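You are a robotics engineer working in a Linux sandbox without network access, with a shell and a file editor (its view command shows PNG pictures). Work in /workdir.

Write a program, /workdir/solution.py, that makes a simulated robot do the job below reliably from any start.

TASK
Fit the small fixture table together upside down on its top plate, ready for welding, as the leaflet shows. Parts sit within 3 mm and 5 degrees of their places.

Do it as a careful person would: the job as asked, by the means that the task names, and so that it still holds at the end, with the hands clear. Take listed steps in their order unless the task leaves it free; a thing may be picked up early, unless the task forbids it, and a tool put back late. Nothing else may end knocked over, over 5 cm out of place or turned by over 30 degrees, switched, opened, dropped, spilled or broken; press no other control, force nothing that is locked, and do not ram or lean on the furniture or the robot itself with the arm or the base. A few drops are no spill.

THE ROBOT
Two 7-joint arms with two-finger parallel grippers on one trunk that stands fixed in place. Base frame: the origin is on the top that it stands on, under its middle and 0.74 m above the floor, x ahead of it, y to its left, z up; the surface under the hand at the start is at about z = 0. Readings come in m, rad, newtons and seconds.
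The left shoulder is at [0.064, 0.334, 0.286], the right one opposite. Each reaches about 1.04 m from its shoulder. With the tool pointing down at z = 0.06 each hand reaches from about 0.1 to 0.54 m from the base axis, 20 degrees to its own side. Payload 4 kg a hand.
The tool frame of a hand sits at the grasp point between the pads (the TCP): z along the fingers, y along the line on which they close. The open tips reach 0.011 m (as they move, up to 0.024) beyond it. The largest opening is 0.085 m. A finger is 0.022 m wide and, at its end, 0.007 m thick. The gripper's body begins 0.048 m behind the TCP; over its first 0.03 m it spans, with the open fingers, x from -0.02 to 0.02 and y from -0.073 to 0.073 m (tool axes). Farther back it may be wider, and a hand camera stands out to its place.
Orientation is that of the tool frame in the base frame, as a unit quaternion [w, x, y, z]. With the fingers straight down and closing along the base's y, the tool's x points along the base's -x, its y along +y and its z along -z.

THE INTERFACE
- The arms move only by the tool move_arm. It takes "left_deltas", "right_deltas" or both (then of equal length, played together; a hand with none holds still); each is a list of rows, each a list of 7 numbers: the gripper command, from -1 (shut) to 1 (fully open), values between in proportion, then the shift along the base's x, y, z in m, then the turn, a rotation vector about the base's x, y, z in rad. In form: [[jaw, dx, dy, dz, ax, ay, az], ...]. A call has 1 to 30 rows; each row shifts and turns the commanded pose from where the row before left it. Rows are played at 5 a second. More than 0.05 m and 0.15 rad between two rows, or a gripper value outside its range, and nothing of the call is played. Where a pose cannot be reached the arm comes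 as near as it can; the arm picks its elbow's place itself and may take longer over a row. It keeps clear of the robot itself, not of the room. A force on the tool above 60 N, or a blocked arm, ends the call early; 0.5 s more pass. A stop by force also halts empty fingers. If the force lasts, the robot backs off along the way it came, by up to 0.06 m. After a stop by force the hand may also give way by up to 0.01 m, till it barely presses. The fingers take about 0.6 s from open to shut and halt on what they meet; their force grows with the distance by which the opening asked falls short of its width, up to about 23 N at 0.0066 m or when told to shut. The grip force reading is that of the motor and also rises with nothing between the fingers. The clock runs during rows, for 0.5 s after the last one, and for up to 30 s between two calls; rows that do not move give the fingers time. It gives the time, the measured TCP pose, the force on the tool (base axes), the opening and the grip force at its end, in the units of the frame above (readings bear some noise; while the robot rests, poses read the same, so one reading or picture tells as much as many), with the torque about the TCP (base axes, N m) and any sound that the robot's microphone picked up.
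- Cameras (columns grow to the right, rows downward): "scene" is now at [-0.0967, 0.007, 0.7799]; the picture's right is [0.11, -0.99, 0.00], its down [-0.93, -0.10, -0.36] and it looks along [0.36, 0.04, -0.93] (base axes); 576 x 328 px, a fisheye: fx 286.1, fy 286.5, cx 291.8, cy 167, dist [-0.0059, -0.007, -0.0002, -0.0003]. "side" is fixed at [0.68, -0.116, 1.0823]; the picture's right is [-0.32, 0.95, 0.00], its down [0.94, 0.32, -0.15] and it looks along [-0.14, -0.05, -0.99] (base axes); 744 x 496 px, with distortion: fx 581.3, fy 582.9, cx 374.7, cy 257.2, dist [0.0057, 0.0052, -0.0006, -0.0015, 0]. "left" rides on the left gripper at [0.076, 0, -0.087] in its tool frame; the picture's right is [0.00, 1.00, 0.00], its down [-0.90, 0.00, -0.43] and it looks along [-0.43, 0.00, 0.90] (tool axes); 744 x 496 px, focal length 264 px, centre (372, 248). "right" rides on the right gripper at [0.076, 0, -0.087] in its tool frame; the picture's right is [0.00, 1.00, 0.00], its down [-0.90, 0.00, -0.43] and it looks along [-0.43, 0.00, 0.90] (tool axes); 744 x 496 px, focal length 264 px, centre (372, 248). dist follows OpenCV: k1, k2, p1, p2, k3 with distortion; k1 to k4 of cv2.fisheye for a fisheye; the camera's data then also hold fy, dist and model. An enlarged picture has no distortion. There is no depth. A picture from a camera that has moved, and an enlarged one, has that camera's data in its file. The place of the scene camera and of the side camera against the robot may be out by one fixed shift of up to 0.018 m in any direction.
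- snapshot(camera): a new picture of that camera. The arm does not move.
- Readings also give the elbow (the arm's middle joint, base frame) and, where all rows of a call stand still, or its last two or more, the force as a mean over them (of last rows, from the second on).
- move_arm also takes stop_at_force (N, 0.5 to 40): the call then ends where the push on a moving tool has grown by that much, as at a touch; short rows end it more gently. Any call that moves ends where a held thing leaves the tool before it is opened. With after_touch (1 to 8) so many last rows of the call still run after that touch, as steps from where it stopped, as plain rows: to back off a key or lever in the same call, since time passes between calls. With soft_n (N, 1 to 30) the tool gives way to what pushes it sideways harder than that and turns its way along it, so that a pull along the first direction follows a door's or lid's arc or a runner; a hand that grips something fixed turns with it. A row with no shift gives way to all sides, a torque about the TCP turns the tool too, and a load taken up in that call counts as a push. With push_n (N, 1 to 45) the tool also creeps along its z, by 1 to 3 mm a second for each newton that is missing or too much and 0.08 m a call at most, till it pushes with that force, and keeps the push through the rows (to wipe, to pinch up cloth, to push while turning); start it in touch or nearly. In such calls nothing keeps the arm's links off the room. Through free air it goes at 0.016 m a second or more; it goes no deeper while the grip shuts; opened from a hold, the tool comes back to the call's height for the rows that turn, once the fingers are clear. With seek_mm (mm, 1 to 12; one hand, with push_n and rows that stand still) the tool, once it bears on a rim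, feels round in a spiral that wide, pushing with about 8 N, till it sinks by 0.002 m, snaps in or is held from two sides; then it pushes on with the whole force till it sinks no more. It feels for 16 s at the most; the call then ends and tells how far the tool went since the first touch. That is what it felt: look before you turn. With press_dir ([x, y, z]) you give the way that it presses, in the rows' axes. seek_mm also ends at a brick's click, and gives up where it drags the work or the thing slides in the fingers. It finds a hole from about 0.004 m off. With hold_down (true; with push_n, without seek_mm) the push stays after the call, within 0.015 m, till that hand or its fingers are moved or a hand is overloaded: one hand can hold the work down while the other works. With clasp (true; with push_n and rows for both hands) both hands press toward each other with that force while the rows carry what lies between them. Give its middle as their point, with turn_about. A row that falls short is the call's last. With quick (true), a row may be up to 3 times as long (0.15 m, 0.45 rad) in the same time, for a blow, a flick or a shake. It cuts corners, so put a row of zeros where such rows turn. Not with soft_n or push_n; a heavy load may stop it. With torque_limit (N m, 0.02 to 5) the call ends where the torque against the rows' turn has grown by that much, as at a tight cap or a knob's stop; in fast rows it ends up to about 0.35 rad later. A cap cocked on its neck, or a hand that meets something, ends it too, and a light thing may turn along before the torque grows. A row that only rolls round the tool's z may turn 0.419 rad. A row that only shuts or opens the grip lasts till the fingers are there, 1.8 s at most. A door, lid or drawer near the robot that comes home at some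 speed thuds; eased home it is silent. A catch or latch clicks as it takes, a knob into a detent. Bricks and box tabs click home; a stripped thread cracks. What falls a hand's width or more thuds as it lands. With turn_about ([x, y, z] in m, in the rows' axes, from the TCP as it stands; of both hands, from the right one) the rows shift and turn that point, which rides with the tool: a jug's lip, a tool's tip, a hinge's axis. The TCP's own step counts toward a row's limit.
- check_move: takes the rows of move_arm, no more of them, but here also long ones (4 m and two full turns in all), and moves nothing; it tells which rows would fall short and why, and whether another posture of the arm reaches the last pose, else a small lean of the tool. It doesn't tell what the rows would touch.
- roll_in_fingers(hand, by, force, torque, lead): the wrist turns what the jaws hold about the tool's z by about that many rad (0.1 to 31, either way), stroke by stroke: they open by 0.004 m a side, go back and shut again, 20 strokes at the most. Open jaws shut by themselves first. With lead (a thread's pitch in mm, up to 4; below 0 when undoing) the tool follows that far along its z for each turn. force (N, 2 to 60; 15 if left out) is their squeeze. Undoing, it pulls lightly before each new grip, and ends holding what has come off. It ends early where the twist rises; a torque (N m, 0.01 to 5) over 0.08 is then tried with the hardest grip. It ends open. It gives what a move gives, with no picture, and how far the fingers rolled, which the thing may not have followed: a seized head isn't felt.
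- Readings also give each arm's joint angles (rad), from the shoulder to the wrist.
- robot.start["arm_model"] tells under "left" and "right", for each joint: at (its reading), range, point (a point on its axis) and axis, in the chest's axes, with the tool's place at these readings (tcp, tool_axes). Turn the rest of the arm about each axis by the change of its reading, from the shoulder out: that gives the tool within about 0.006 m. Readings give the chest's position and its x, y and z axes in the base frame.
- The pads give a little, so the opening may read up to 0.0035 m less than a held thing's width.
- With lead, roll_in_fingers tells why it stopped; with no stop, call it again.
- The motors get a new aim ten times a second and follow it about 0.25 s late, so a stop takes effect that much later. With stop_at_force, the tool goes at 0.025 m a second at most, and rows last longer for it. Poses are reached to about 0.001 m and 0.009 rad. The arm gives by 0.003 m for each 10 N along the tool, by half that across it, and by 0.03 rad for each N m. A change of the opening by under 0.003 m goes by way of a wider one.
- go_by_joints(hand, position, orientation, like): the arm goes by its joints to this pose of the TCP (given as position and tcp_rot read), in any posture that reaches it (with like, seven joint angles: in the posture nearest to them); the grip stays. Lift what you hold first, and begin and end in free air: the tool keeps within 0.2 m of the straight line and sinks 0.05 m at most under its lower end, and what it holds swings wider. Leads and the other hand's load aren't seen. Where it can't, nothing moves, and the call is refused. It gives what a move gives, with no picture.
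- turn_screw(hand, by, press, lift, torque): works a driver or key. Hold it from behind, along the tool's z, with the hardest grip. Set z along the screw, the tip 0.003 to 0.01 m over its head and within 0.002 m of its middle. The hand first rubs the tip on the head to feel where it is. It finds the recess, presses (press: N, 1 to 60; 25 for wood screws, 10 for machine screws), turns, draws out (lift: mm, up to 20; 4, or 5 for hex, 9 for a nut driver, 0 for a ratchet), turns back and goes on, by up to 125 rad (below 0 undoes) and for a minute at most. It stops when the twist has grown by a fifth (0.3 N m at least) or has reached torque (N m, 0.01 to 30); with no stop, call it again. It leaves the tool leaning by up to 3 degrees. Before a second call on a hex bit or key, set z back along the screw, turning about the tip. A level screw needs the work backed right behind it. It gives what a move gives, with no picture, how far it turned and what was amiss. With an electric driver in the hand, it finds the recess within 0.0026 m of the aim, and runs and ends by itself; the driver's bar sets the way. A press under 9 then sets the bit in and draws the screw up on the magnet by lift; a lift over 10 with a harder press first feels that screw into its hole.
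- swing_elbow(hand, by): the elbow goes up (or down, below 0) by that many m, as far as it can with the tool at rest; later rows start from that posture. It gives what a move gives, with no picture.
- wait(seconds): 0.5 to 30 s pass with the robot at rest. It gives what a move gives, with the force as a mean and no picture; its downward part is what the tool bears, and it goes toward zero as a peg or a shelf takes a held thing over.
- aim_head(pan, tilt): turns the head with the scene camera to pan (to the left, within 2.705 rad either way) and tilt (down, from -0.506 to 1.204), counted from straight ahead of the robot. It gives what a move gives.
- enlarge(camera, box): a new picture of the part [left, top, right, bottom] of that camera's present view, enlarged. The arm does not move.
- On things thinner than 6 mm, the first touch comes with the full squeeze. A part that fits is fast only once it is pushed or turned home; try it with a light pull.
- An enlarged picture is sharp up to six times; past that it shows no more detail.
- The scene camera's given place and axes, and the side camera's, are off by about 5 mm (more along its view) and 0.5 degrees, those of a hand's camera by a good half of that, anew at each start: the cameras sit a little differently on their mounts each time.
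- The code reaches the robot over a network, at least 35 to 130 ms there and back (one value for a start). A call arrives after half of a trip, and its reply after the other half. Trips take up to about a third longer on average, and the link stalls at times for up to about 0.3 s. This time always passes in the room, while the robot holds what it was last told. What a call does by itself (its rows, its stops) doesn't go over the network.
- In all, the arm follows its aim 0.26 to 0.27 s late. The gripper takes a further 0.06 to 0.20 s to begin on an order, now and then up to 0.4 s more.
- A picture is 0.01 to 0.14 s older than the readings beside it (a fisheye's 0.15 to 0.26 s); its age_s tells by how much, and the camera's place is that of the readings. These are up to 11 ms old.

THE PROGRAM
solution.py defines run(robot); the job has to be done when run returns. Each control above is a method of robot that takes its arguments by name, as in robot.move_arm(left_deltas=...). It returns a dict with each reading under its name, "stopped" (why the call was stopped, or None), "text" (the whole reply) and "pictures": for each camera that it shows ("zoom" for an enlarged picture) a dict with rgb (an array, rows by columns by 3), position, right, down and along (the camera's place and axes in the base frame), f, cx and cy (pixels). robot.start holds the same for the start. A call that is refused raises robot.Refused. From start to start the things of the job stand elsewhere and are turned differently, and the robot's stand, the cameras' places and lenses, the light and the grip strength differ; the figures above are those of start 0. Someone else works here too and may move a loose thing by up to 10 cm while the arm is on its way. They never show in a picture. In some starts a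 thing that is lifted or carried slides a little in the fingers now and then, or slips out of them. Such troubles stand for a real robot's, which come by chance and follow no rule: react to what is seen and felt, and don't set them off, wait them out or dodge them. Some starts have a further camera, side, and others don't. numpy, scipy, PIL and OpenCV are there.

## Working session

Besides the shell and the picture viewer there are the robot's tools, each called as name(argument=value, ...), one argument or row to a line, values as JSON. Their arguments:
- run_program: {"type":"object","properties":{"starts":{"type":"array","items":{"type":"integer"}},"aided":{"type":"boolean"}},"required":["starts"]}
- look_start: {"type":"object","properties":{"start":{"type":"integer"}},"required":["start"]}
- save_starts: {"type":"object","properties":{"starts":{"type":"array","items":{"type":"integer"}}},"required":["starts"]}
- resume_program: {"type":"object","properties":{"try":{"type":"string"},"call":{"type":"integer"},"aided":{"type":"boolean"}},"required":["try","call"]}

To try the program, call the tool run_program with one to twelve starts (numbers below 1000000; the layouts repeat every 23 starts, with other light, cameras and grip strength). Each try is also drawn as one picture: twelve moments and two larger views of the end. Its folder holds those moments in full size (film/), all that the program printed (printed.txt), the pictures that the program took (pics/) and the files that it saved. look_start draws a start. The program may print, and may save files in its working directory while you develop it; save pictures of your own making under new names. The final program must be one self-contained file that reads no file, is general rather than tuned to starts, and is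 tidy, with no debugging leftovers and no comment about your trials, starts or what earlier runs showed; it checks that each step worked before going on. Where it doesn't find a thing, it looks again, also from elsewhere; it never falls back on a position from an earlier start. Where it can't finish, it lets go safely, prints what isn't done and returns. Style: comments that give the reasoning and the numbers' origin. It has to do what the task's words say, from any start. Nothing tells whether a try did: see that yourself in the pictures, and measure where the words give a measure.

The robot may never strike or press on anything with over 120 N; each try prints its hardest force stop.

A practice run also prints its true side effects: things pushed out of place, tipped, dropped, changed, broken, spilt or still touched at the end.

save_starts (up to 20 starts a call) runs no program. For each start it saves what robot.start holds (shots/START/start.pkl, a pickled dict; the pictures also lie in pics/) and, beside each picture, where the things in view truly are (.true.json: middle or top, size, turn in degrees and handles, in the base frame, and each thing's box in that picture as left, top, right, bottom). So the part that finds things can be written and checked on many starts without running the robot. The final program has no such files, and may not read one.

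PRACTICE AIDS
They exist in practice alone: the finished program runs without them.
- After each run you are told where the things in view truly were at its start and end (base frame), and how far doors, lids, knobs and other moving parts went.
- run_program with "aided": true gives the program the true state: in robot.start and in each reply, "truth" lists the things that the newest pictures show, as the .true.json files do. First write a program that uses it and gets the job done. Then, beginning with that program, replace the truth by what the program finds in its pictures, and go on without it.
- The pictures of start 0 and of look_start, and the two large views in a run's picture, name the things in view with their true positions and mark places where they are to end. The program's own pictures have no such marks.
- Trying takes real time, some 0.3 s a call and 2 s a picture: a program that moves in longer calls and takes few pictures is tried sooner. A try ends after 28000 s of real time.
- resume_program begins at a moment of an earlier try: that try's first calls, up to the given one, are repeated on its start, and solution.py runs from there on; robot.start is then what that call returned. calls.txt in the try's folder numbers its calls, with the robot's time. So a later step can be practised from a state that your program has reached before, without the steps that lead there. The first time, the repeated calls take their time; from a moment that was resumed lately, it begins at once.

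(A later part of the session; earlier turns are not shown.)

```bash
cd /workdir && cat dev/s/30_arm.py
```

```text
# ---------------------------------------------------------------- the arm

# The hand camera's mount, from the robot's description: place, then right, down and along.
CAMERA = Pose((0.076, 0, -0.087), np.array([(0, 1, 0), (-0.9028, 0, -0.4301), (-0.4301, 0, 0.9028)]).T)
UPPER, FORE, WRIST = 0.4209, 0.3144, 0.3095     # upper arm, forearm, and wrist's centre to TCP
SPAN = (0.267, 0.721)       # shoulder to wrist with the elbow a little inside its limits
BEND = 1.9                  # the same for the angle between forearm and hand
RECLINE = 0.2               # how far the upper arm may lean back: what is behind the robot is not seen
TWIST = 2.0                 # hand's turn from the arm's plane that leaves the last joint room to spare
BY_POST = 0.085             # how near the arm's plane may come to the head's post: half of both their widths
RAISED = {1: 0.02, 3: 1.0}  # shoulder and elbow angles with the upper arm upright and the hand over 0.5 m high
SHUT, OPEN = -1.0, 1.0


def jaw_for(width):
    return width / 0.0425 - 1


def down(yaw, lean=0.0):
    """Fingers down with the camera's side toward yaw; lean swings the tips toward that side."""
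    c, s = np.cos(yaw), np.sin(yaw)
    return np.array([[c, s, 0], [s, -c, 0], [0, 0, -1.0]]) @ turn((0, lean, 0))


def yaw_of(R):
    """The yaw from which the least tilt leads to this hand orientation."""
    return np.arctan2(R[0, 1] + R[1, 0], R[0, 0] - R[1, 1])


def raised(angles):
    return np.array([RAISED.get(joint, angle) for joint, angle in enumerate(angles)])


def shift_and_turn(start, end):
    return np.r_[end.p - start.p, rotvec(end.R @ start.R.T)]


class Arm:
    """Moves one hand by absolute poses, and keeps track of the pose last commanded (aim)."""

    def __init__(self, robot, side):
        self.robot, self.side = robot, side
        model = robot.start['arm_model'][side]
        chest = Pose(robot.start['chest position'], np.transpose(robot.start['chest axes']))
        self.zero, self.limits = np.array(model['at']), np.transpose(model['range'])
        self.points, self.axes = chest(model['point']), unit(np.array(model['axis']) @ chest.R.T)
        self.tool = chest @ Pose(model['tcp'], Rotation.from_matrix(np.transpose(model['tool_axes'])).as_matrix())
        self.shoulder = at_height(self.points[0], self.points[1, 2])
        self.jaw, self.correction = OPEN, np.zeros(6)
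        self.fence = None       # a pose whose +y side the wrist keeps out of
        self.take(robot.start)
        self.aim = self.pose

    def take(self, reply):
        w, x, y, z = reply[self.side + '_tcp_rot']
        self.pose = Pose(reply[self.side + '_position'], Rotation.from_quat([x, y, z, w]).as_matrix())
        self.elbow, self.force = np.array(reply[self.side + '_elbow']), np.array(reply[self.side + '_contact_force'])
        self.opening, self.angles = reply[self.side + '_opening'], np.array(reply[self.side + '_joint angles'])
        self.stopped = bool(reply.get('stopped')) or 'out of reach' in reply.get('text', '')

    def view(self):
        self.take(self.robot.wait(seconds=0.5))     # a picture is older than its camera's data: let the arm settle
        if np.linalg.norm(self.pose.p - self.aim.p) > 0.005:        # not the arm's own error, but left from a push
            self.own_up()
        picture = self.robot.snapshot(camera=self.side)['pictures'][self.side]
        return View(picture, self.correction, self.opening)

    # -- postures

    def forward(self, angles):
        """The tool's pose at these joint angles, and each joint's point and axis."""
        chain, points, axes = Pose(), [], []
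        for point, axis, angle in zip(self.points, self.axes, angles - self.zero):
            points.append(chain(point))
            axes.append(chain.R @ axis)
            chain = chain @ Pose(point, turn(angle * axis)) @ Pose(-point)
        return chain @ self.tool, np.array(points), np.array(axes)

    def elbow_up(self, goal):
        """Joint angles for the pose with the upper arm untwisted (damped least squares)."""
        free, solutions = [0, 1, 3, 4, 5, 6], []
        for roll in (-2, 0, 2):
            angles = np.array([self.azimuth(goal.p) * np.sign(self.axes[0, 2]), 0.5, 0, 1.4, 0, 1.2, roll])
            for _ in range(50):
                pose, points, axes = self.forward(angles)
                miss = shift_and_turn(pose, goal) * np.repeat((1, 0.3), 3)
                slopes = np.hstack([np.cross(axes, pose.p - points), 0.3 * axes])[free].T
                step = slopes.T @ np.linalg.solve(slopes @ slopes.T + 2e-4 * np.eye(6), miss)
                angles[free] += step / max(1, np.abs(step).max() / 0.4)
                angles = np.clip(angles, self.limits[0] + 0.02, self.limits[1] - 0.02)
            solutions.append((np.linalg.norm(miss), list(angles)))
        return np.array(min(solutions)[1])

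    def by_joints(self, angles, depth=0):
        """Goes to that posture. Where the robot finds no way that is straight enough, it goes in stages:
        by way of raised postures, in which all joints can turn high over the bench, and in halves of those."""
        pose = self.forward(angles)[0]
        x, y, z, w = Rotation.from_matrix(pose.R).as_quat().tolist()
        try:
            self.take(self.robot.go_by_joints(hand=self.side, position=pose.p.tolist(), orientation=[w, x, y, z],
                                              like=angles.tolist()))
        except self.robot.Refused:
            if depth > 3:
                raise
            stages = [(self.angles + angles) / 2] if depth else [raised(self.angles), raised(angles)]
            for stage in (*stages, angles):
                self.by_joints(stage, depth + 1)
        self.aim = self.pose

    def park(self):
        """Upper arm upright and the hand high: out of the head's view and of the other arm's way."""
        self.by_joints(raised([-0.15 * np.sign(self.shoulder[1] * self.axes[0, 2]), 0, 0, 0, 0, 0.7, 0]))

    def raise_elbow(self):
        """The elbow drifts round the line from shoulder to wrist; swung far out it could meet a wall."""
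        line, out = unit(self.pose((0, 0, -WRIST)) - self.shoulder), self.elbow - self.shoulder
        out = out - line * (line @ out)
        drop = np.linalg.norm(out) * np.hypot(line[0], line[1]) - out[2]
        if drop > 0.025:
            self.take(self.robot.swing_elbow(hand=self.side, by=float(drop)))

    # -- reach

    def azimuth(self, p):
        return bearing(p - self.shoulder)

    def reaches(self, pose):
        """Whether the arm takes the pose with its elbow up and its wrist neither over nor behind the shoulder."""
        wrist = pose.p - WRIST * pose.R[:, 2]
        line = wrist - self.shoulder
        span, out = np.linalg.norm(line), np.hypot(line[0], line[1])
        nearest = span if line[2] > 0 else out      # a wrist below the shoulder has to be able to rise past it
        if nearest < SPAN[0] or span > SPAN[1] or out < 0.12 or line[0] < -0.6 * out:
            return False
        past_post = self.shoulder + line * np.clip(-self.shoulder[:2] @ line[:2] / out ** 2, 0, 1)
        if np.hypot(*past_post[:2]) < BY_POST or (self.fence and (wrist - self.fence.p) @ self.fence.R[:, 1] > 0):
            return False
        slope = np.arctan2(line[2], out)
        upper = slope + np.arccos((span ** 2 + UPPER ** 2 - FORE ** 2) / (2 * span * UPPER))
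        fore = slope - np.arccos((span ** 2 + FORE ** 2 - UPPER ** 2) / (2 * span * FORE))
        bend = (np.cos(fore) * heading(bearing(line)) + np.sin(fore) * UP) @ pose.R[:, 2]
        return upper < np.pi / 2 + RECLINE and bend > np.cos(BEND)

    def twist(self, pose):
        return wrap(yaw_of(pose.R) - self.azimuth(pose((0, 0, -WRIST))))

    def within_reach(self, pose, about=None):
        """The pose, tilted about its TCP (or another point) as little as brings it within reach."""
        about = pose.p if about is None else about
        axis = unit(np.cross(UP, about - self.shoulder))
        for angle, sign in itertools.product(np.arange(0, 0.8, 0.01), (1, -1)):
            tilted = Pose(about, turn(sign * angle * axis)) @ (pose + -about)
            if self.reaches(tilted):
                return tilted
        return pose

    def facing(self, target, yaw, lean, distance, above):
        """The hand's pose that shows the target from that distance, above the picture's middle by that tangent."""
        pose = Pose(target, down(yaw, lean)) @ Pose(-CAMERA((0, -above * distance, distance)))
        return self.within_reach(pose, target)

    # -- moves

    def move(self, poses, step=0.049, **options):
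        """Straight from pose to pose in rows of at most step; tells whether it ran to the end."""
        rows = []
        for pose in poses:
            change = shift_and_turn(self.aim, pose)
            count = int(np.ceil(max(1, np.linalg.norm(change[:3]) / step, np.linalg.norm(change[3:]) / 0.149)))
            rows += [[float(self.jaw), *(change / count).tolist()]] * count
            self.aim = pose
        for first in range(0, len(rows), 30):
            self.take(self.robot.move_arm(**{self.side + '_deltas': rows[first:first + 30]}, **options))
            if self.stopped:
                self.aim = self.pose
                return False
        if 'push_n' in options:         # the push moves the commanded height by itself
            self.aim = Pose(at_height(self.aim.p, self.pose.p[2]), self.aim.R)
        return True

    def rise_to(self, height):
        goal = self.within_reach(Pose(at_height(self.aim.p, max(height, self.aim.p[2])), self.aim.R))
        if not self.move([goal], step=0.02):        # a call also ends where the fingers part from a thing
            self.move([goal], step=0.02)

    def grip(self, jaw):
        self.jaw = jaw
        self.move([self.aim])

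    def feel(self, pose, force=5):
        """Goes slowly toward the pose; tells whether it touched something on the way."""
        return not self.move([pose], step=0.005, stop_at_force=force)

    def rub(self, point, push):
        """Slides the hand level to over the point at 5 mm a second, pressing down with push."""
        goal = Pose(at_height(point, self.aim.p[2]), self.aim.R)
        return self.move([goal], step=0.001, push_n=push, press_dir=[0, 0, -1])

    def own_up(self):
        """Takes the measured pose as the commanded one, so that the next move makes up for the
        difference. Only after a slow move: a fast one leaves a lag that goes by itself."""
        self.aim = self.pose

    def legs(self, goal, height, via):
        """Lists of poses: up to the height, across by the points via (turning over the last), down to the goal.

        The yaw is counted from the arm's plane, so the hand never turns through its last joint's stop.
        """
        def state(pose):
            yaw, azimuth = yaw_of(pose.R), self.azimuth(pose((0, 0, -WRIST)))
            return np.r_[pose.p, azimuth + wrap(yaw - azimuth), rotvec(down(yaw).T @ pose.R)]

        first, last = state(self.aim), state(goal)
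        way = [first, first.copy(), last.copy(), last]
        for middle in way[1:3]:
            middle[2] = max(middle[2], height)
        stages = [(point, first[3]) for point in via] + [(point, last[3]) for point in via[-1:]]
        way[2:2] = [np.r_[point[:2], height, yaw, (first[4:] + last[4:]) / 2] for point, yaw in stages]
        legs = []
        for a, b in zip(way, way[1:]):
            count = np.ceil(max(np.linalg.norm(b[:3] - a[:3]) / 0.044, np.linalg.norm(b[3:] - a[3:]) / 0.13, 1))
            legs.append([self.within_reach(Pose(x[:3], down(x[3]) @ turn(x[4:])))
                         for x in np.linspace(a, b, 3 * int(count) + 1)])
        return legs

    def follow(self, legs, stride=3):
        """Goes along the legs if the robot says that it can from its present posture; tells whether it got there.

        Every so many poses make a row. Each leg's first row stands still, so that no corner is cut.
        """
        legs = [leg for leg in legs if np.abs(shift_and_turn(leg[0], leg[-1])).max() > 1e-6]
        poses = [pose for leg in legs for pose in leg[::stride]][1:] or [self.aim]
        some = poses[::-(len(poses) // 31 + 1)][::-1]       # a check takes 30 rows at the most
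        rows = [[float(self.jaw), *shift_and_turn(a, b).tolist()] for a, b in zip([self.aim, *some], some)]
        if 'would fall short' in self.robot.check_move(**{self.side + '_deltas': rows})['text']:
            return False
        if not self.move(poses):
            return False
        miss = shift_and_turn(self.pose, self.aim)
        return np.linalg.norm(miss[:3]) < 0.012 and np.linalg.norm(miss[3:]) < 0.08
```

```bash
cd /workdir && cat dev/s/40_plan.py
```

```text
# ---------------------------------------------------------------- planning

# The leaflet's steps 2 to 6: each part's place in the plate's axes. Seated ribs have their tabs
# 4 mm deep in the 5 mm plate; the frames stand on it, between the inner and the outer short rib.
PLACES = ([(LONG, level((0, s * y, 0.0185), 0)) for y in LONG_AT for s in (-1, 1)]
          + [(SHORT, level((s * x, 0, 0.0185), np.pi / 2)) for x in SHORT_AT for s in (-1, 1)]
          + [(FRAME, level((s * np.mean(SHORT_AT), 0, 0.06), np.pi / 2)) for s in (-1, 1)])
STANDS = {LONG: 0.024, SHORT: 0.024, FRAME: 0.0575}     # height of the middle, in a rack or on the bench
MIDDLE = {LONG: 0.002, SHORT: 0.002, FRAME: 0.0425}     # the middle of the bar that is gripped, in own axes
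# The TCP in the part's axes: 31 mm of a rib and all of a frame's bar lie between the pads. On ribs
# it is 8 mm toward the camera, whose weight then rests on the part's middle.
GRIP = {LONG: (0.008, 0, 0.013), SHORT: (0.008, 0, 0.013), FRAME: (0, 0, 0.0455)}
WIDE = {LONG: 0.021, SHORT: 0.021, FRAME: 0.051}        # opening to come down over a part
SLACK = 0.035       # a part that slides farther than this in the fingers has left them
SPARE = (0.0012, 0.0006, 0.0001)    # room round the hand: the arm's own error; less where nothing else is left
RUN_UP = 0.045      # the last of the way to a grip goes straight along the fingers
# What the hand fills above a rib while it takes or fits it, in the rib's axes.
HEADROOM = Shape('headroom', None, [(-0.05, 0.05, -0.068, 0.068, 0.06, 0.2)])

# kind: 'top', 'side', 'post' or 'face'; pose: the part as it will lie between the pads; tool: the TCP in
# its axes; start: the TCP before the fingers shut, with the opening width.
Grip = namedtuple('Grip', 'kind cost pose tool start width')
Plan = namedtuple('Plan', 'part grip goal')


def lies_flat(part):
    return abs(part.pose.R[2, 1]) > 0.5


def same_place(a, b):
    return np.linalg.norm(a.p - b.p) < 0.004 and abs(a.R[:, 0] @ b.R[:, 0]) > 0.998 and abs(a.R[2, 2] - b.R[2, 2]) < 0.3


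def rising(shape, pose):
    """A part on its way straight up from the pose, as far as a frame's bar."""
    return [Thing(shape, pose + rise * UP) for rise in np.arange(6) * 0.02]


def spine_of(part, lower=0.0):
    """Points along the middle of the part's bar, or that much lower."""
    return part.pose(np.linspace(-1, 1, 60)[:, None] * (part.shape.high[0], 0, 0) + (MIDDLE[part.shape] - lower) * UP)


class Scene:
    """What is known of the bench, and the choice of grips, ways and places on it."""

    def __init__(self, arm, plate):
        self.arm, self.plate = arm, plate
        self.loose, self.fitted = [], {}        # parts yet to fit; parts fitted, by their index in PLACES
        self.racks = {}
        self.fixed = [Thing(COLUMN, Pose(arm.shoulder * (1, s, 0))) for s in (-1, 1)] + [Thing(POST, Pose())]
        self.ground = []                        # the views that show where the bench is bare
        self.misses = []                        # the kind of each grip that has missed, and the part's pose
        self.snags = []                         # poses into which a dragged rib would not go
        self.spare = SPARE[0]

    def parts(self, shape=None):
        return [part for part in (*self.loose, *self.fitted.values()) if shape in (None, part.shape)]

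    def things(self, *but):
        return [thing for thing in (self.plate, *self.parts(), *self.racks.values(), *self.fixed) if thing not in but]

    def missing(self, shape):
        return sum(kind is shape for kind, _ in PLACES) - len(self.parts(shape))

    def forget(self, part):
        self.loose = [other for other in self.loose if other is not part]
        self.fitted = {index: other for index, other in self.fitted.items() if other is not part}

    def missed(self, part, kind=None):
        """How often a grip (of that kind) has missed the part as it lies now."""
        return sum(kind in (None, tried) and same_place(pose, part.pose) for tried, pose in self.misses)

    def place(self, index):
        return self.plate.pose @ PLACES[index][1]

    def slots(self, shape):
        return [self.racks[shape].pose @ Pose((0, y, STANDS[shape])) for y in SLOTS]

    def stands(self, part):
        """Whether a frame stands on the bench, or a rib in its rack (where it has 9 degrees of play)."""
        height, (pitch, _, upright) = part.pose.p[2], part.pose.R[2]
        if abs(height - STANDS[part.shape]) > 0.002 or abs(pitch) > 0.02 or upright < 0.975:
            return False
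        return part.shape is FRAME or any(in_line(part.pose, slot, 0.006) for slot in self.slots(part.shape))

    def buried(self, part):
        """Whether the part cannot be there: with a third of its spine inside other things, with the foot of its
        bar through a rack's teeth, or with a corner well inside the bench."""
        inside = np.any([other.holds(spine_of(part)) for other in self.things(part) if other not in self.fixed], axis=0)
        return (inside.mean() > 0.33 or part.bounds()[0][2] < -0.006
                or any(rack.holds(spine_of(part, 0.014), 0.0015).any() for rack in self.racks.values()))

    def covered(self, part):
        spine = spine_of(part)
        return any(other.meets(spine, spine + UP).min() < 1 for other in self.loose if other is not part)

    def settle(self, part):
        """Lays a part that is on its side onto what is under it, if that moves no point by over 4 mm.

        The pictures give its height and roll less well than the fingertips need them. It rests in that
        plane, of all that clear its supports, which is the lowest at its middle.
        """
        shape, pose = part.shape, part.pose
        side = np.sign(pose.R[2, 1])
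        face = np.array([(x, -side * shape.high[1], z) for (x0, x1), _, (z0, z1) in shape.boxes
                         for x in np.arange(x0 + 0.0015, x1, 0.003) for z in np.linspace(z0 + 0.0015, z1 - 0.0015, 6)])
        above = pose(face) + 0.004 * UP
        free = np.min([other.meets(above, above * (1, 1, 0)) for other in self.things(part)], axis=0)
        terms = np.column_stack([np.ones(len(face)), face[:, 0], face[:, 2]])
        gaps = np.where(free > 0, free, 1) * above[:, 2] - 0.004        # what starts inside a thing is beside it
        sink = linprog([-1, 0, -MIDDLE[shape]], A_ub=terms, b_ub=gaps, bounds=(None, None)).x
        if sink is not None and np.abs(terms @ sink).max() < 0.004:
            part.pose = (pose + -sink[0] * UP).nudged([0, 0, 0, side * sink[2], 0, -side * sink[1]])

    def room(self, thing, *but, enough=0.03):
        """The least gap between the thing and all else. Tall things get 4 mm more: they meet the
        hand's body and wrist, whose places are less sure than the fingers'."""
        gaps = [thing.gap(other, enough + 0.004) - 0.004 * (other.shape in (FRAME, LEAFLET))
                for other in self.things(*but)]
        return min(thing.bounds()[0][2], *gaps)

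    def hand_fits(self, width, pose, *but):
        """Whether the hand can come to the pose along its fingers."""
        return all(self.room(Thing(hand_shape(width), pose @ Pose(-back * UP)), *but, enough=0.002) > self.spare
                   for back in np.linspace(0, RUN_UP, 4))

    # -- ways

    def route(self, goal, load, floor):
        """The lowest way for the hand that passes everything by 10 mm; failing that, the roomiest.

        load is the held part in tool axes, or None. It is taken to hang as low as a slide could leave it,
        and may be turned over the plate, where its ends have the most room. What is too tall to be
        passed over is passed by way of the plate.
        """
        arm, hand = self.arm, hand_shape(round(max(self.arm.opening, 0.0425 * (self.arm.jaw + 1)), 3))
        vias = [[]]
        if load and abs(wrap(yaw_of(goal.R) - yaw_of(arm.aim.R))) > 0.3:
            along = heading(yaw_of(arm.aim.R))
            points = [self.plate.pose((0, y, 0)) for y in (0, -0.03, 0.03)]
            vias += [[p] for p in points] + [[arm.aim.p + along * (along @ (p - arm.aim.p)), p] for p in points]
        best, found, heights = 0.001, None, np.arange(max(floor, min(arm.aim.p[2], goal.p[2])), 0.45, 0.015)
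        for height, via in [*itertools.product(heights, vias), *itertools.product(heights, [[self.plate.pose.p]])]:
            legs, gap = arm.legs(goal, height, via), 0.01
            for pose in itertools.chain(*legs[1:-1]):
                gap = min(gap, self.room(Thing(hand, pose), enough=0.01))
                if load:
                    gap = min(gap, self.room(Thing(load.shape, pose @ load.pose + (0.01 - SLACK) * UP), enough=0.01))
                if gap <= best:
                    break
            else:
                best, found = gap + 1e-4, legs
                if best > 0.01:
                    break
        return found

    # -- grips

    def top_grips(self, part):
        """Grips on the two faces, from the top edge.

        A lean in the part's plane keeps the pads flat on it and brings near and far places within reach.
        A rib may also be tipped by the shutting fingers: within its play if it stands in the rack, and by
        up to 40 degrees if it lies with its top edge free, so that one finger gets under it. Where
        something lies close beside an upright rib, the fingers may stay higher.
        """
        shape, pose, pivot = part.shape, part.pose, -0.016
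        leans, tips, racked = np.arange(-0.4, 0.41, 0.05), [0], shape is not FRAME and self.stands(part)
        if racked:
            pivot, tips = COMB_TOP - 0.003 - STANDS[shape], np.arange(-0.15, 0.151, 0.01)
            pose = level(pose((0, 0, pivot)), bearing(pose.R[:, 0])) + -pivot * UP
        elif shape is not FRAME:
            leans, tips = leans[::2], np.arange(-0.7, 0.71, 0.1)
        rises = (0,) if shape is FRAME or lies_flat(part) else (0, 0.011, 0.019)
        for end, lean, tip, rise in itertools.product(ENDWISE, leans, tips, rises):
            tipped = pose @ end @ rolled(tip, pivot)
            # A steep scoop is 6 mm shallower, or the lower finger would meet the bench under the rack.
            tool = Pose(GRIP[shape], down(0, lean)) + max(rise, 0.006 * (abs(tip) > 0.45)) * UP
            width = round(WIDE[shape] + 0.013 * abs(tip), 3)
            edge = (tipped.inverse() @ part.pose)((0, 0, shape.high[2]))[1]
            aside = np.sign(edge) * max(0, abs(edge) - (width / 2 - shape.high[1] - 0.002))
            cost = 2 * abs(lean) + 10 * abs(tip) + 20 * max(0, abs(tip) - 0.12) * racked + 400 * rise
            yield Grip('top', cost, tipped, tool, tipped @ (tool + (0, aside, 0)), width)

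    def side_grips(self, part):
        """Grips across the bar of a part that lies on its side; on a rib only the fingertips get hold."""
        shape = part.shape
        if shape is FRAME:
            sizes, tips, shifts = ((0.051, 0.025), (0.041, 0.024), (0.041, 0.015)), 0.2, (0, -0.025, 0.025)
        else:       # the shifts stay clear of the tabs
            sizes, tips, shifts = ((0.044, 0.002), (0.041, 0.002)), 0.1, (0, -0.03, 0.03) if shape is LONG else (0,)
        leans, tips = np.arange(-3, 4) / 10, np.arange(-2, 3) * tips
        for end, (rank, (width, bite)), lean, tip, shift in itertools.product(ENDWISE, enumerate(sizes), leans, tips, shifts):
            tipped = part.pose @ end @ rolled(tip, MIDDLE[shape])
            side = np.copysign(1, tipped.R[2, 1])
            tool = Pose((shift, side * (shape.high[1] - bite + tip_length(width)), MIDDLE[shape]),
                        turn((-side * np.pi / 2, 0, 0)) @ down(0, lean))
            cost = 6 * abs(lean) + 10 * abs(tip) + 40 * abs(shift) + 1.2 * rank
            yield Grip('side', cost, tipped, tool, tipped @ tool, width)

    def post_grips(self, frame):
        """Grips across one post, leaning about halfway between its length and its face: a frame that stands
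        on its head can be laid down so. They are shallow enough for the tips to stay off the bench then."""
        for end, x, lean in itertools.product(ENDWISE, (-POST_AT, POST_AT), (0.65, 0.8, 0.95)):
            pose = frame.pose @ end
            tool = Pose((x, -0.013, -0.02), turn(-np.pi / 2 * UP) @ turn((0, -lean, 0)))
            yield Grip('post', 2 * abs(lean - 0.8), pose, tool, pose @ tool, WIDE[FRAME])

    def face_grips(self, rib):
        """The two fingertips 4 mm over a flat rib's face, and 50 mm apart along it so that it keeps its bearing."""
        for end, lean, shift in itertools.product(ENDWISE, np.arange(-5, 6) / 10, (0, -0.008, 0.008)):
            pose = rib.pose @ end
            side = np.sign(pose.R[2, 1])
            tip = Pose((0, 0.006 * side, MIDDLE[rib.shape] + shift),
                       turn((-side * np.pi / 2, 0, 0)) @ down(np.pi / 2, lean))
            tool = tip @ Pose((0.011 * np.sign(lean), 0, -tip_length(0.05)))     # leaning, its lower edge touches
            yield Grip('face', 6 * abs(lean) + 100 * abs(shift), pose, tool, pose @ tool, 0.05)

    def grips(self, part, kind):
        return getattr(self, kind + '_grips')(part)

    def can_take(self, part, grip, *but):
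        """Whether the hand gets to the grip, at most 56 degrees from upright, without touching anything.
        What has missed twice is not tried again."""
        return (grip.start.R[2, 2] < -0.56 and self.arm.reaches(grip.start) and self.missed(part, grip.kind) < 2
                and self.arm.reaches(grip.pose @ grip.tool + 0.02 * UP)
                and self.hand_fits(grip.width, grip.start, part, *but)
                and Thing(hand_shape(grip.width, True), grip.start).gap(part, 0.002) > 0.001)

    def edges_free(self, part, pose, *but):
        """Whether the part, lying flat at that pose, would have room for an easy grip across its bar."""
        moved = Thing(part.shape, pose)
        return any(self.can_take(moved, grip, part, *but) for grip in self.side_grips(moved) if grip.cost < 3)

    def plan(self, part, grips, goals, *but):
        """The first of the goals that one of the grips can take the part to, with the easiest such grip."""
        arm, grips = self.arm, sorted(grips, key=lambda grip: grip.cost)
        if part.shape is not FRAME and any(other.shape is FRAME for other in self.over(part, part.pose + 0.02 * UP, *but)):
            return None         # in rising, the rib would overturn the frame
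        grips = list(itertools.dropwhile(lambda grip: not self.can_take(part, grip, *but), grips))
        can_take = functools.cache(lambda k: self.can_take(part, grips[k], *but))
        for goal in goals if grips else ():
            if self.over(part, goal, *but):
                continue
            options = []
            for (k, grip), end in itertools.product(enumerate(grips), ENDWISE):
                put = goal @ end @ grip.tool
                if put.R[2, 2] < 0.05 and arm.reaches(put) and arm.reaches(put + 0.04 * UP):
                    twists = np.abs([arm.twist(grip.start), arm.twist(put), arm.twist(Pose(put.p, grip.start.R))])
                    options.append((grip.cost + 0.1 * twists.sum() + 5 * max(0, twists.max() - TWIST), k, goal @ end))
            for _, k, end in sorted(options, key=lambda option: option[0]):
                if can_take(k) and self.hand_fits(grips[k].width, end @ grips[k].tool, part, *but):
                    return Plan(part, grips[k], end)
        return None

    # -- places

    def over(self, part, pose, *but):
        """The other loose parts that are at that pose of the part or over it; frames also if they are close by."""
        way = rising(part.shape, pose + 0.002 * UP)     # clear of what it would lie on
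        return [other for other in self.loose if other not in (part, *but)
                and min(thing.gap(other, 0.005) for thing in way) < (0.004 if other.shape is FRAME else 0.001)]

    def in_the_way(self, thing, margin):
        """Whether the thing is where the hand will be for one of the ribs that are left, or over one of them."""
        ribs = [part for part in self.loose if part.shape is not FRAME]
        poses = [self.place(index) for index, (shape, _) in enumerate(PLACES)
                 if index not in self.fitted and shape is not FRAME] + [rib.pose for rib in ribs if not lies_flat(rib)]
        needed = [Thing(HEADROOM, pose) for pose in poses]
        if thing.shape is FRAME:
            needed += [other for rib in ribs for other in rising(rib.shape, rib.pose + 0.02 * UP)]
        return any(other.gap(thing) < margin for other in needed)

    def bare(self, points):
        """Which of the points were seen to be on the bench's wood."""
        return np.any([view.shows(points) & (view.read(view.wood, view.project(points)) > 0.5)
                       for view in self.ground], axis=0)

    def spots(self, part, *but, flat=False):
        """Poses in which a frame can stand, or any part lie flat, on bare bench and in nobody's way; the nearest
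        first. A long rib also has room along the plate's middle."""
        flat = flat or part.shape is not FRAME
        length, width, height = part.shape.high[[0, 2, 1]] if flat else part.shape.high
        stance, width = Pose(height * UP) @ rolled(flat * np.pi / 2), max(0.032, width - 0.005)
        on_plate = Thing(part.shape, self.plate.pose @ Pose(PLATE.high[2] * UP) @ stance)
        if part.shape is LONG and all(on_plate.gap(other) > 0.02 for other in self.things(part, self.plate, *but)):
            yield on_plate.pose
        steps, base = np.arange(-0.45, 0.451, 0.015), bearing(self.plate.pose.R[:, 0])
        x, y, yaw = (grid.ravel() for grid in np.meshgrid(steps, steps, base + np.arange(6 + 6 * flat) * np.pi / 6))
        middle = np.column_stack([part.pose.p[0] + x, part.pose.p[1] + y, np.zeros(len(x))])
        along, across = (np.column_stack([np.cos(a), np.sin(a), np.zeros(len(a))]) for a in (yaw, yaw + np.pi / 2))
        keep = np.argsort(np.hypot(x, y) + 0.015 * np.abs(wrap(2 * (yaw - bearing(part.pose.R[:, 0])))))
        for a, b in itertools.product((-1.03, -0.5, 0.5, 1.03), (-1, 1)):       # all round its foot
            points = middle[keep] + a * length * along[keep] + b * width * across[keep]
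            keep = keep[self.bare(points)]
        for k in keep:
            spot = Thing(part.shape, level(middle[k], yaw[k]) @ stance)
            if (self.arm.reaches(Pose(spot.pose(GRIP[part.shape]), down(0))) and not self.in_the_way(spot, 0.014)
                    and all(spot.gap(other) > 0.02 for other in self.things(part, *but))):
                yield spot.pose

    def homes(self, part):
        """Where a part can wait upright: a frame on the bench, a rib in its rack next to the others."""
        if part.shape is FRAME:
            return self.spots(part)
        return sorted(self.slots(part.shape), key=lambda slot: -np.linalg.norm(slot.p - self.plate.pose.p))

    def beds(self, rib, goal, *but):
        """Poses in which a rib can lie flat on a rack's combs and be scooped up from there."""
        for rack, y, way, side in itertools.product(self.racks.values(), (0, 0.022, 0.04, 0.05), (-1, 1), (-1, 1)):
            bed = Thing(rib.shape, rack.pose @ Pose((0, way * y, COMB_TOP + 0.002)) @ rolled(side * np.pi / 2))
            if (all(bed.gap(other) > 0.009 for other in self.things(rib, rack, *but))
                    and self.plan(bed, self.top_grips(bed), [goal], rib, *but)):
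                yield bed.pose

    def drags(self, rib, *but):
        """The straight ways, as lists of poses, along which a flat rib can be dragged.

        3 mm higher, it is clear of what it lies on but not of the plate's rim or a rail. Far from where it
        lies, the bench has to have been seen under it.
        """
        def free(pose):
            return (all(Thing(rib.shape, pose + 0.003 * UP).gap(other, 0.001) > 0 for other in self.things(rib, *but))
                    and not any(same_place(pose, snag) for snag in self.snags)
                    and (np.linalg.norm(pose.p - rib.pose.p) < 0.06 or self.bare(spine_of(Thing(rib.shape, pose))).mean() > 0.7))

        along = heading(bearing(rib.pose.R[:, 0]))
        for side, slant in filter(any, itertools.product((-1, 1, 0), (0, -2, 2))):
            way = side * np.cross(UP, along) + slant * along
            poses = (rib.pose + far * way for far in np.arange(0.004, 0.06 if side else 0.12, 0.002))
            yield list(itertools.takewhile(free, poses))

    def clearings(self, rib, *but):
        """Poses to which a flat rib can be dragged so that the fingers get at both its edges.

        Along each way the middle of the first good stretch is taken; long stretches come first.
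        """
        stretches = [list(itertools.islice((pose for pose in way if self.edges_free(rib, pose, *but)), 7))
                     for way in self.drags(rib, *but)]
        stretches = sorted(filter(None, stretches),
                           key=lambda stretch: (-min(len(stretch), 5), np.linalg.norm(stretch[0].p - rib.pose.p)))
        return [stretch[len(stretch) // 2] for stretch in stretches]

    # -- what to do next

    def plan_aside(self, part, *reserved):
        """A plan to get a part out of the way, and clear of the reserved things: upright if it can be, else flat."""
        def clear(poses):
            return (pose for pose in poses if not same_place(pose, part.pose)
                    and all(Thing(part.shape, pose).gap(thing) > 0.02 for thing in reserved))

        plan = self.plan(part, self.top_grips(part), clear(self.homes(part)))
        if plan or not lies_flat(part):
            return plan
        return self.plan(part, self.side_grips(part), clear(self.spots(part)))

    def plan_flat(self, frame, *but):
        """A plan to lay a frame, whose bar cannot be got at, down where it can."""
        spots = (pose for pose in self.spots(frame, *but, flat=True)
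                 if not same_place(pose, frame.pose) and self.edges_free(frame, pose, *but))
        return self.plan(frame, self.post_grips(frame), spots, *but)

    def plan_toward(self, part, goal, *but):
        """A plan to take the part to the goal, or else a step toward a lie in which its top can be gripped."""
        blocking = self.over(part, goal, *but)
        plan = self.plan(part, self.top_grips(part), [goal], *but, *blocking)
        if part.shape is FRAME and not plan:
            return self.plan(part, self.side_grips(part), self.spots(part, *but), *but) or self.plan_flat(part, *but)
        if plan or not lies_flat(part):
            return None if blocking else plan
        if not any(self.can_take(part, grip, *but) for grip in self.side_grips(part)):
            return self.plan(part, self.face_grips(part), self.clearings(part, *but), *but)
        plan = self.plan(part, self.side_grips(part), self.beds(part, goal, *but), *but)
        # While the racks have no room for a bed it waits, but not where the work would box it in.
        if not plan and any(part.gap(other) < 0.002 for other in (self.plate, *self.parts()) if other is not part):
            plan = self.plan(part, self.side_grips(part), self.spots(part, *but), *but)
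        return plan if plan and not same_place(plan.goal, part.pose) else None

    def next_plan(self, index):
        """The next move toward filling that place."""
        shape, goal = PLACES[index][0], self.place(index)
        for frame in self.loose if shape is not FRAME else ():
            if frame.shape is FRAME and (not self.stands(frame) or self.in_the_way(frame, 0.006)):
                plan = self.plan_aside(frame) or self.plan_flat(frame)
                if plan:
                    return plan

        def order(part):        # uncovered parts first, of those the fallen ones, then the nearest
            return self.covered(part), self.stands(part), np.linalg.norm(part.pose.p - self.plate.pose.p)

        parts = sorted((part for part in self.loose if part.shape is shape), key=order)
        drags = []              # a dragged rib may catch on a hole or a tooth, so these come second
        for plan in filter(None, (self.plan_toward(part, goal) for part in parts)):
            if plan.grip.kind != 'face':
                return plan
            drags.append(plan)
        if drags:
            return drags[0]
        # Another part may lie on the place, or too close for the fingers: then that one has to go first.
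        movable = self.loose + [part for part in self.fitted.values() if part.shape is shape]
        for part, other in sorted(itertools.product(parts, movable), key=lambda pair: pair[0].gap(pair[1], 0.1)):
            wish = other is not part and self.plan_toward(part, goal, other)
            if wish:
                hand = hand_shape(wish.grip.width)
                plan = self.plan_aside(other, Thing(shape, wish.goal), Thing(hand, wish.grip.start),
                                       Thing(hand, wish.goal @ wish.grip.tool))
                if plan:
                    return plan
        # The last resort is to drag a fallen rib as far as it goes, toward the plate: it will lie differently then.
        for rib in self.loose:
            if rib.shape is not FRAME and lies_flat(rib):
                ends = sorted((way[-1] for way in self.drags(rib) if len(way) > 5),
                              key=lambda end: np.linalg.norm(end.p - self.plate.pose.p))
                plan = self.plan(rib, self.face_grips(rib), ends)
                if plan:
                    return plan
        return None
```

```bash
cd /workdir && sed -n 1,370p dev/s/50_job.py
```

```text
# ---------------------------------------------------------------- the job

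ENTRY = {LONG: 0.004, SHORT: 0.036, FRAME: 0.036}       # how far above its seat a part first meets others
LOOSE = {LONG: 0.008, SHORT: 0.008, FRAME: 0.035}       # opening that only keeps it from toppling
# Where a part can rest level, in the axes of its place: a long rib with half of each tab past its slot,
# the others on top of the ribs.
REST = {LONG: (0.012, 0), SHORT: (0.01, 0.01), FRAME: (0.01, 0.01)}

# How far a pose may be off in a fit (shifts, then turns, in the thing's own axes).
ON_BENCH = (0.02, 0.02, 1e-4, 1e-4, 1e-4, 0.1)
UPRIGHT = (0.01, 0.01, 3e-4, 0.003, 0.002, 0.05)
RACKED = (0.01, 0.01, 3e-4, 0.05, 0.002, 0.05)
STANDING = {LONG: RACKED, SHORT: RACKED, FRAME: UPRIGHT}
SEATED = (0.002, 0.002, 0.004, 0.03, 0.03, 0.01)
ANYHOW = (0.01, 0.01, 0.01, 0.3, 0.1, 0.1)
GOOD = 0.6          # share of a thing's edges that must match; shadows and faint edges take up to a third
SURE = 0.75         # a share that a wrong pose does not reach

# Views of the plate that tell its pose and the hand camera's mount apart: opposite yaws show the mount's
# shift, two heights its tilt, and the two from over the plate's ends its roll. For each: the target
# along the plate, the share of a half turn, and the lean, distance and above of Arm.facing.
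CALIBRATION = ((0, 0, 0.35, 0.42, 0), (-0.18, 0, 0.15, 0.4, 0.3), (0.18, 0, 0.15, 0.4, 0.3), (0, 1, 0.35, 0.42, 0),
               (0, 0.8, 0.2, 0.24, 0), (0, 0.4, 0.1, 0.2, 0), (0, 0, 0.2, 0.24, 0))
SKIM = 0.005        # a frame lifted by this much is off the bench, for all that the arm gives
HIGH = 0.29         # a TCP at this height is clear of all on the bench, known or not


class GiveUp(Exception):
    """The job cannot go on."""


class NoWay(GiveUp):
    """The hand does not get to a pose."""


class Dropped(Exception):
    """The part is not between the fingers."""


def leaflet_in(views, known):
    """The leaflet, placed so that in all views together its sheet covers the most paper and the least wood.

    What an outline encloses is summed along it, from a table of each picture's running sums.
    None if there is no such sheet within 0.6 m of the first known thing.
    """
    tables = []
    for view in views:
        shown = (view.clear > 0) & ~np.any([view.cover(thing) for thing in known], axis=0)
        tables.append(cv2.integral(np.where(view.paper, 1, -0.1 - 0.9 * view.wood) * shown / view.f ** 2))

    def covered(x):
        c, s = np.cos(x[..., 2:]), np.sin(x[..., 2:])
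        a, b, z = SHEET.T
        points = np.stack(np.broadcast_arrays(x[..., :1] + c * a - s * b, x[..., 1:2] + s * a + c * b, z), -1)
        total = 0
        for view, table in zip(views, tables):
            u, v = np.moveaxis(np.clip(view.project(points) + 0.5, 0, view.clear.shape[::-1]), -1, 0)
            between, onward = (u + np.roll(u, -1, -1)) / 2, np.roll(v, -1, -1)
            sums = [map_coordinates(table, [row, between], order=1).sum(-1) for row in (v, onward)]
            total += (sums[1] - sums[0]) * np.sign((between * (onward - v)).sum(-1))
        return total

    steps = np.arange(-0.6, 0.61, 0.05)
    seeds = np.array(list(itertools.product(steps, steps, np.arange(18) * np.pi / 9))) + at_height(known[0].pose.p, 0)
    best = min((minimize(lambda x: -covered(x), x, method='Nelder-Mead', tol=1e-4,
                         options={'initial_simplex': np.vstack([x, x + np.diag([0.03, 0.03, 0.2])])})
                for x in seeds[np.argsort(-covered(seeds))[:12]]), key=lambda result: result.fun)
    return Thing(LEAFLET, level(at_height(best.x, 0), best.x[2])) if -best.fun > 0.1 else None


def plate_in(view, around, radius, others, give=ON_BENCH):
    best, found = GOOD - 0.15, None
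    for pose in view.bars(PLATE, 0.005, around, radius, 4):
        plate = Thing(PLATE, pose + -0.0025 * UP)
        match = fit(plate, [view], others, give, 0.01).overall
        if match > best:
            best, found = match, plate
    return found


def like(pose, other):
    """The pose, turned end for end if that brings it nearer to the other."""
    return pose @ ENDWISE[int(pose.R[:, 0] @ other.R[:, 0] < 0)]


class Job:
    def __init__(self, robot):
        self.robot, self.arm, self.scene = robot, None, None
        self.held = self.in_hand = None         # the part in the fingers; its pose in tool axes

    # -- going and looking

    def travel(self, goal, floor=0.0):
        arm = self.arm
        for again in (False, True):
            if again:       # a joint would come to its stop, or something was met: rise and take the usual posture
                arm.rise_to(HIGH + 0.04)
                arm.by_joints(arm.elbow_up(arm.within_reach(Pose(at_height(goal.p, HIGH + 0.04), goal.R))))
                self.check_hold()
            legs = self.scene.route(goal, self.held and Thing(self.held.shape, self.in_hand), floor)
            arrived = legs and arm.follow(legs)
            self.check_hold()
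            if arrived:
                return
        raise NoWay('the hand finds no way to where it has to go')

    def look(self, target, yaws, lean, distance, above=0.3, floor=0.0):
        """A list with one view of the target, from farther off where there is no room; empty if none can be had."""
        arm = self.arm
        arm.jaw = OPEN      # open fingers leave the picture's middle free
        for farther, yaw in itertools.product(np.arange(0, 0.2, 0.03), yaws):
            pose = arm.facing(target, yaw, lean, distance + farther, above)
            if (arm.reaches(pose) and abs(arm.twist(pose)) < 2.6 and pose.p[2] > floor
                    and self.scene.room(Thing(hand_shape(0.085), pose)) > 0.02 and self.scene.route(pose, None, floor)):
                with contextlib.suppress(NoWay):
                    self.travel(pose, floor)
                    arm.raise_elbow()
                    return [arm.view()]
        return []

    def crosswise(self, pose):
        """The hand's two yaws that lay a thing's length across the picture, the less twisted one first."""
        azimuth = self.arm.azimuth(pose.p)
        twist = wrap(2 * (bearing(pose.R[:, 0]) + np.pi / 2 - azimuth)) / 2
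        return azimuth + twist, azimuth + twist - np.copysign(np.pi, twist)

    def both_sides(self, pose, floor=0.0):
        """Two views of a long thing, from 20 degrees to either side of it."""
        yaws = self.crosswise(pose)
        return self.look(pose.p, yaws, -0.2, 0.27, floor=floor) + self.look(pose.p, yaws, 0.5, 0.27, floor=floor)

    def over_plate(self):
        """Two views straight down from points diagonally apart, which together show the height of every edge."""
        pose = self.scene.plate.pose
        targets = sorted(pose([(-0.06, -0.03, 0), (0.06, 0.03, 0)]), key=lambda p: np.linalg.norm(p - self.arm.aim.p))
        return [view for target in targets for view in self.look(target, self.crosswise(pose), 0.03, 0.3, 0.42)]

    def head_view(self, pan, tilt):
        """The middle of the fisheye's picture, enlarged to be rid of its distortion."""
        self.robot.aim_head(pan=pan, tilt=tilt)
        return View(self.robot.enlarge(camera='scene', box=[132, 7, 452, 327])['pictures']['zoom'])

    # -- finding things

    def survey(self):
        """Finds the plate with the head, measures it and the hand's camera on it, then finds all else."""
        arms = [Arm(self.robot, side) for side in ('left', 'right')]
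        for arm in arms:
            arm.rise_to(arm.pose.p[2] + 0.08)       # a move by joints may sink 0.05 m
            arm.park()
        for pan, tilt in ((0, 1.1), (0.5, 1.0), (-0.5, 1.0), (0, 0.8)):
            head = self.head_view(pan, tilt)
            plate = plate_in(head, 0.45 * heading(pan), 0.45, [], (0.02, 0.02, 0.02, 0.02, 0.02, 0.1))
            if plate:
                break
        else:
            raise GiveUp('the plate was not found')
        rough = plate.pose
        arm = self.arm = min(arms, key=lambda arm: np.linalg.norm(arm.shoulder - rough.p))
        scene = self.scene = Scene(arm, plate)
        arm.by_joints(arm.elbow_up(Pose(at_height(rough.p, HIGH + 0.04), down(arm.azimuth(rough.p), 0.3))))
        wide = self.calibrate() or self.calibrate()
        if not wide:
            raise GiveUp('the plate could not be measured')
        # The head's own error is taken out by making it agree about the plate.
        head.camera = plate.pose @ like(rough, plate.pose).inverse() @ head.camera
        scene.ground = wide + [head]
        # When the head looked, the upper arms stood upright on their columns.
        robot = [Thing(part.shape, part.pose + z * UP) for part in scene.fixed for z in (0, COLUMN.high[2])]
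        leaflet = leaflet_in(scene.ground, [plate, *robot])
        if leaflet:
            scene.fixed.append(leaflet)
            if leaflet.pose.inverse()(plate.pose.p)[1] < 0:     # the easel may well stand before a wall
                arm.fence = leaflet.pose @ Pose((0, LEAFLET.high[1], 0))
        for shape in (FRAME, LONG, SHORT):
            self.find_standing(shape, wide)

    def calibrate(self):
        """Measures the plate and the hand camera's mount. Gives the high views, which show the bench all round."""
        arm, plate, views = self.arm, self.scene.plate, []
        near, far = self.crosswise(plate.pose)
        for shift, share, lean, distance, above in CALIBRATION:
            first, yaw = not views, near + share * (far - near)
            views += self.look(plate.pose((shift, 0, 0)), [yaw], lean, distance, above, HIGH * (distance > 0.3))
            if first and views:
                found = plate_in(views[0], plate.pose.p, 0.15, []) or plate
                plate.pose = level(at_height(found.pose.p, PLATE.high[2]), bearing(found.pose.R[:, 0]))
        if len(views) < 5:
            return None
        fit(plate, views, [], ON_BENCH, 0.01, calibrate=True)
        if min(fit(plate, views, [], ON_BENCH, 0.003, calibrate=True)) < GOOD + 0.1:
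            return None
        error = views[0].given.inverse() @ views[0].camera
        arm.correction = np.r_[error.p, rotvec(error.R)]
        return [view for view in views if view.camera.p[2] > 0.3]

    def measure(self, part, views, give, reach=0.006):
        """Fits a part that is roughly known; gives the share of its edges that match, where its ends
        and notches, which are few and less sure, count for a third."""
        if not views:
            return 0
        others = self.scene.things(part)
        fit(part, views, others, give, reach)
        slid, results = slide(part, views, others, 0.025), []
        for pose in [slid] + [part.pose] * int(np.linalg.norm(slid.p - part.pose.p) > 0.002):
            part.pose = pose
            _, lengthwise, cross = fit(part, views, others, give, 0.003)
            results.append((min((2 * lengthwise + cross) / 3, cross + 0.25), part.pose))
        match, part.pose = max(results, key=lambda result: result[0])
        if part.shape in MIDDLE and match > GOOD and lies_flat(part):
            self.scene.settle(part)
        return 0 if part.shape in MIDDLE and self.scene.buried(part) else match

    def measure_from(self, poses, part, views):
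        """Measures the part from each of the poses on, and leaves it where it matches best.

        A rib may have dropped into a slot of its rack. Its edge shows two lines 4 mm apart and a fit may
        catch the wrong one, so that much aside is tried too.
        """
        if part.shape is not FRAME:
            poses = poses + [slot for slot in self.scene.slots(part.shape) if in_line(part.pose, slot, 0.025)]
        hops = 0.004 * np.array([(0, 0, 0), (0, 1, 0), (0, -1, 0), (0, 0, 1), (0, 0, -1)])
        for reach in (0.008, 0.002):
            results = []
            for part.pose in poses:
                results.append((self.measure(part, views, ANYHOW, reach), part.pose))
            match, part.pose = max(results, key=lambda result: result[0])
            poses = [part.pose @ Pose(hop) for hop in hops]
        return match

    def measure_anew(self, part, views):
        """Whether a part is found near where it was. A knock may leave it leaning: a rib by 23 degrees in slots."""
        poses = [part.pose @ rolled(angle, part.shape.low[2]) for angle in (0, -0.2, 0.2, -0.4, 0.4)]
        return self.measure(part, views, ANYHOW, 0.003) > SURE + 0.1 or self.measure_from(poses, part, views) > GOOD

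    def add_standing(self, shape, view, around, radius, views):
        """Adds parts of that shape, as they are laid out: frames singly, ribs as a row in their rack.
        They are sought in the view, and measured in the views."""
        scene = self.scene
        model, offsets, height = (FRAME, [0], 0.1) if shape is FRAME else (ROW[shape], SLOTS, 0.026)

        def free(thing):
            return all(thing.gap(other) > 0.003 for other in scene.things())

        for pose in view.bars(shape, height, around, radius, 12) if scene.missing(shape) else ():
            trials = [Thing(model, Pose(at_height(pose.p, STANDS[shape]), pose.R) @ Pose((0, -y, 0))) for y in offsets]
            matches = [free(trial) and self.measure(trial, views, UPRIGHT) for trial in trials]
            best = trials[np.argmax(matches)]
            if max(matches) > GOOD and free(best):
                scene.loose += [Thing(shape, best.pose @ Pose((0, y, 0))) for y in offsets]
                if shape is not FRAME:
                    scene.racks[shape] = Thing(RACK[shape], level(at_height(best.pose.p, 0), bearing(best.pose.R[:, 0])))
                if not scene.missing(shape):
                    return

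    def stops(self, around):
        """Points to look down at, one after the other: the given one, then a ring round it."""
        return [at_height(around, 0)] + [at_height(around, 0) + 0.25 * heading(k * np.pi / 3) for k in range(6)]

    def find_standing(self, shape, wide):
        """Finds all parts of that shape in the views at hand; failing that, in new ones from elsewhere."""
        scene = self.scene
        for view in scene.ground:
            self.add_standing(shape, view, scene.plate.pose.p, 0.48, wide)
        for target in self.stops(scene.plate.pose.p):
            if scene.missing(shape):
                for view in self.look(target, [self.arm.azimuth(target)], 0.3, 0.42, floor=HIGH):
                    self.add_standing(shape, view, target, 0.3, [view])
        if scene.missing(shape):
            raise GiveUp(f'a {shape.name} was not found')

    def track_plate(self, views):
        """Measures the plate anew; it is loose, and what is fitted moves with it."""
        scene, plate = self.scene, self.scene.plate
        before, others = plate.pose, scene.things(plate)
        if self.held:
            others.append(Thing(self.held.shape, self.arm.pose @ self.in_hand))
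        for again in (False, True) if views else ():
            found = plate_in(views[0], before.p, 0.15, others) if again else plate
            if found:
                plate.pose = like(found.pose, before)
                if fit(plate, views, others, ON_BENCH).overall > GOOD:
                    for index, part in scene.fitted.items():
                        part.pose = scene.place(index)
                    return True
        plate.pose = before
        return False

    def at_place(self, part, index):
        """Whether the part is at that place: the job allows 3 mm and 5 degrees, and less is asked here.
        It cannot lie deeper than its seat, so such a reading counts less."""
        place = self.scene.place(index)
        off = place.inverse() @ like(part.pose, place)
        shift = np.linalg.norm([*off.p[:2], max(off.p[2], -off.p[2] / 3)])
        return part.shape is PLACES[index][0] and shift < 0.0025 and np.linalg.norm(rotvec(off.R)) < np.radians(4.5)

    def note(self, part):
        """Enters a part that has been measured: as fitted if it is at an open place, else as loose."""
        scene = self.scene
        scene.forget(part)
        for index in range(len(PLACES)):
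            if index not in scene.fitted and self.at_place(part, index):
                scene.fitted[index], part.pose = part, scene.place(index)
                return
        scene.loose.append(part)

    def doubted(self, part, views):
        """Whether the views show enough of where the part is believed to be, and disagree with that."""
        others, trial = self.scene.things(part), Thing(part.shape, part.pose)
        views = [view for view in map(View.lit, views) if len(view.outline(part, others)[0]) >= 40]
        if not views:
            return False
        for index, other in self.scene.fitted.items():
            if other is part:
                return fit(trial, views, others, SEATED, 0.003).overall < GOOD or not self.at_place(trial, index)
        match = fit(trial, views, others, ANYHOW, 0.003).overall
        return match < GOOD - 0.1 or np.linalg.norm(trial.pose.p - part.pose.p) > 0.015

    def check_parts(self, views):
        """Looks more closely at each part that the views cast doubt on, and forgets one that has gone."""
        scene = self.scene
        for part in scene.parts():
            if self.doubted(part, views):
                close = self.both_sides(part.pose, 0.15)
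                if part not in scene.loose and close and not self.doubted(part, close):
                    continue
                if self.measure_anew(part, close):
                    self.note(part)
                else:
                    scene.forget(part)

    def rough_poses(self, shape, view, around):
        layer = view.unexplained(shape, self.scene.things())
        return [pose for height in ((0.025, 0.09) if shape is FRAME else (0.025,))
                for pose in view.bars(shape, height, around, 0.3, 3, layer)
                if not any(thing.holds([pose.p]) for thing in self.scene.fixed)]

    def lie_of(self, shape, pose, views):
        """The best match, and the part, for one that lies roughly along that pose in whatever roll."""
        layers = [view.unexplained(shape, self.scene.things()) for view in views]
        line = centre_line(views, layers, pose, shape, 0.01)
        poses = [line @ rolled(k * np.pi / 9) @ Pose(-MIDDLE[shape] * UP) for k in range(-8, 10)]
        if shape is not FRAME:      # of an upright rib, little but the top edge may stand out
            layers = [layer * view.ridges(np.linalg.norm(view.camera.p - pose.p)) for view, layer in zip(views, layers)]
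            line = centre_line(views, layers, pose, shape, 0.0015)
        poses += [line @ rolled(angle) @ Pose(-shape.high[2] * UP) for angle in (0, -0.2, 0.2, -0.4, 0.4, -0.7, 0.7)]
        part = Thing(shape, pose)
        return self.measure_from(poses, part, views), part

    def add_fallen(self, shape, view, around):
        """Adds a part of that shape in whatever way it lies: roughly from the view, then from both its sides.

        A middling match may have only one edge right, so it is looked at once more, and the others are tried too.
        """
        best, found = GOOD, None
        for pose in self.rough_poses(shape, view, around):
            for _ in range(2 if best < SURE else 0):
                match, part = self.lie_of(shape, pose, [view] + self.both_sides(pose, 0.15))
                if match > best:
                    best, found = match, part
                if not GOOD - 0.1 < match < SURE:
                    break
                pose = level(part.pose((0, 0, MIDDLE[shape])), bearing(part.pose.R[:, 0]))
        if found:
            self.note(found)
        return found

    def find_lost(self, around):
        """Searches for the parts that are missing, if any, outward from a point. What fell may have moved others."""
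        scene = self.scene
```

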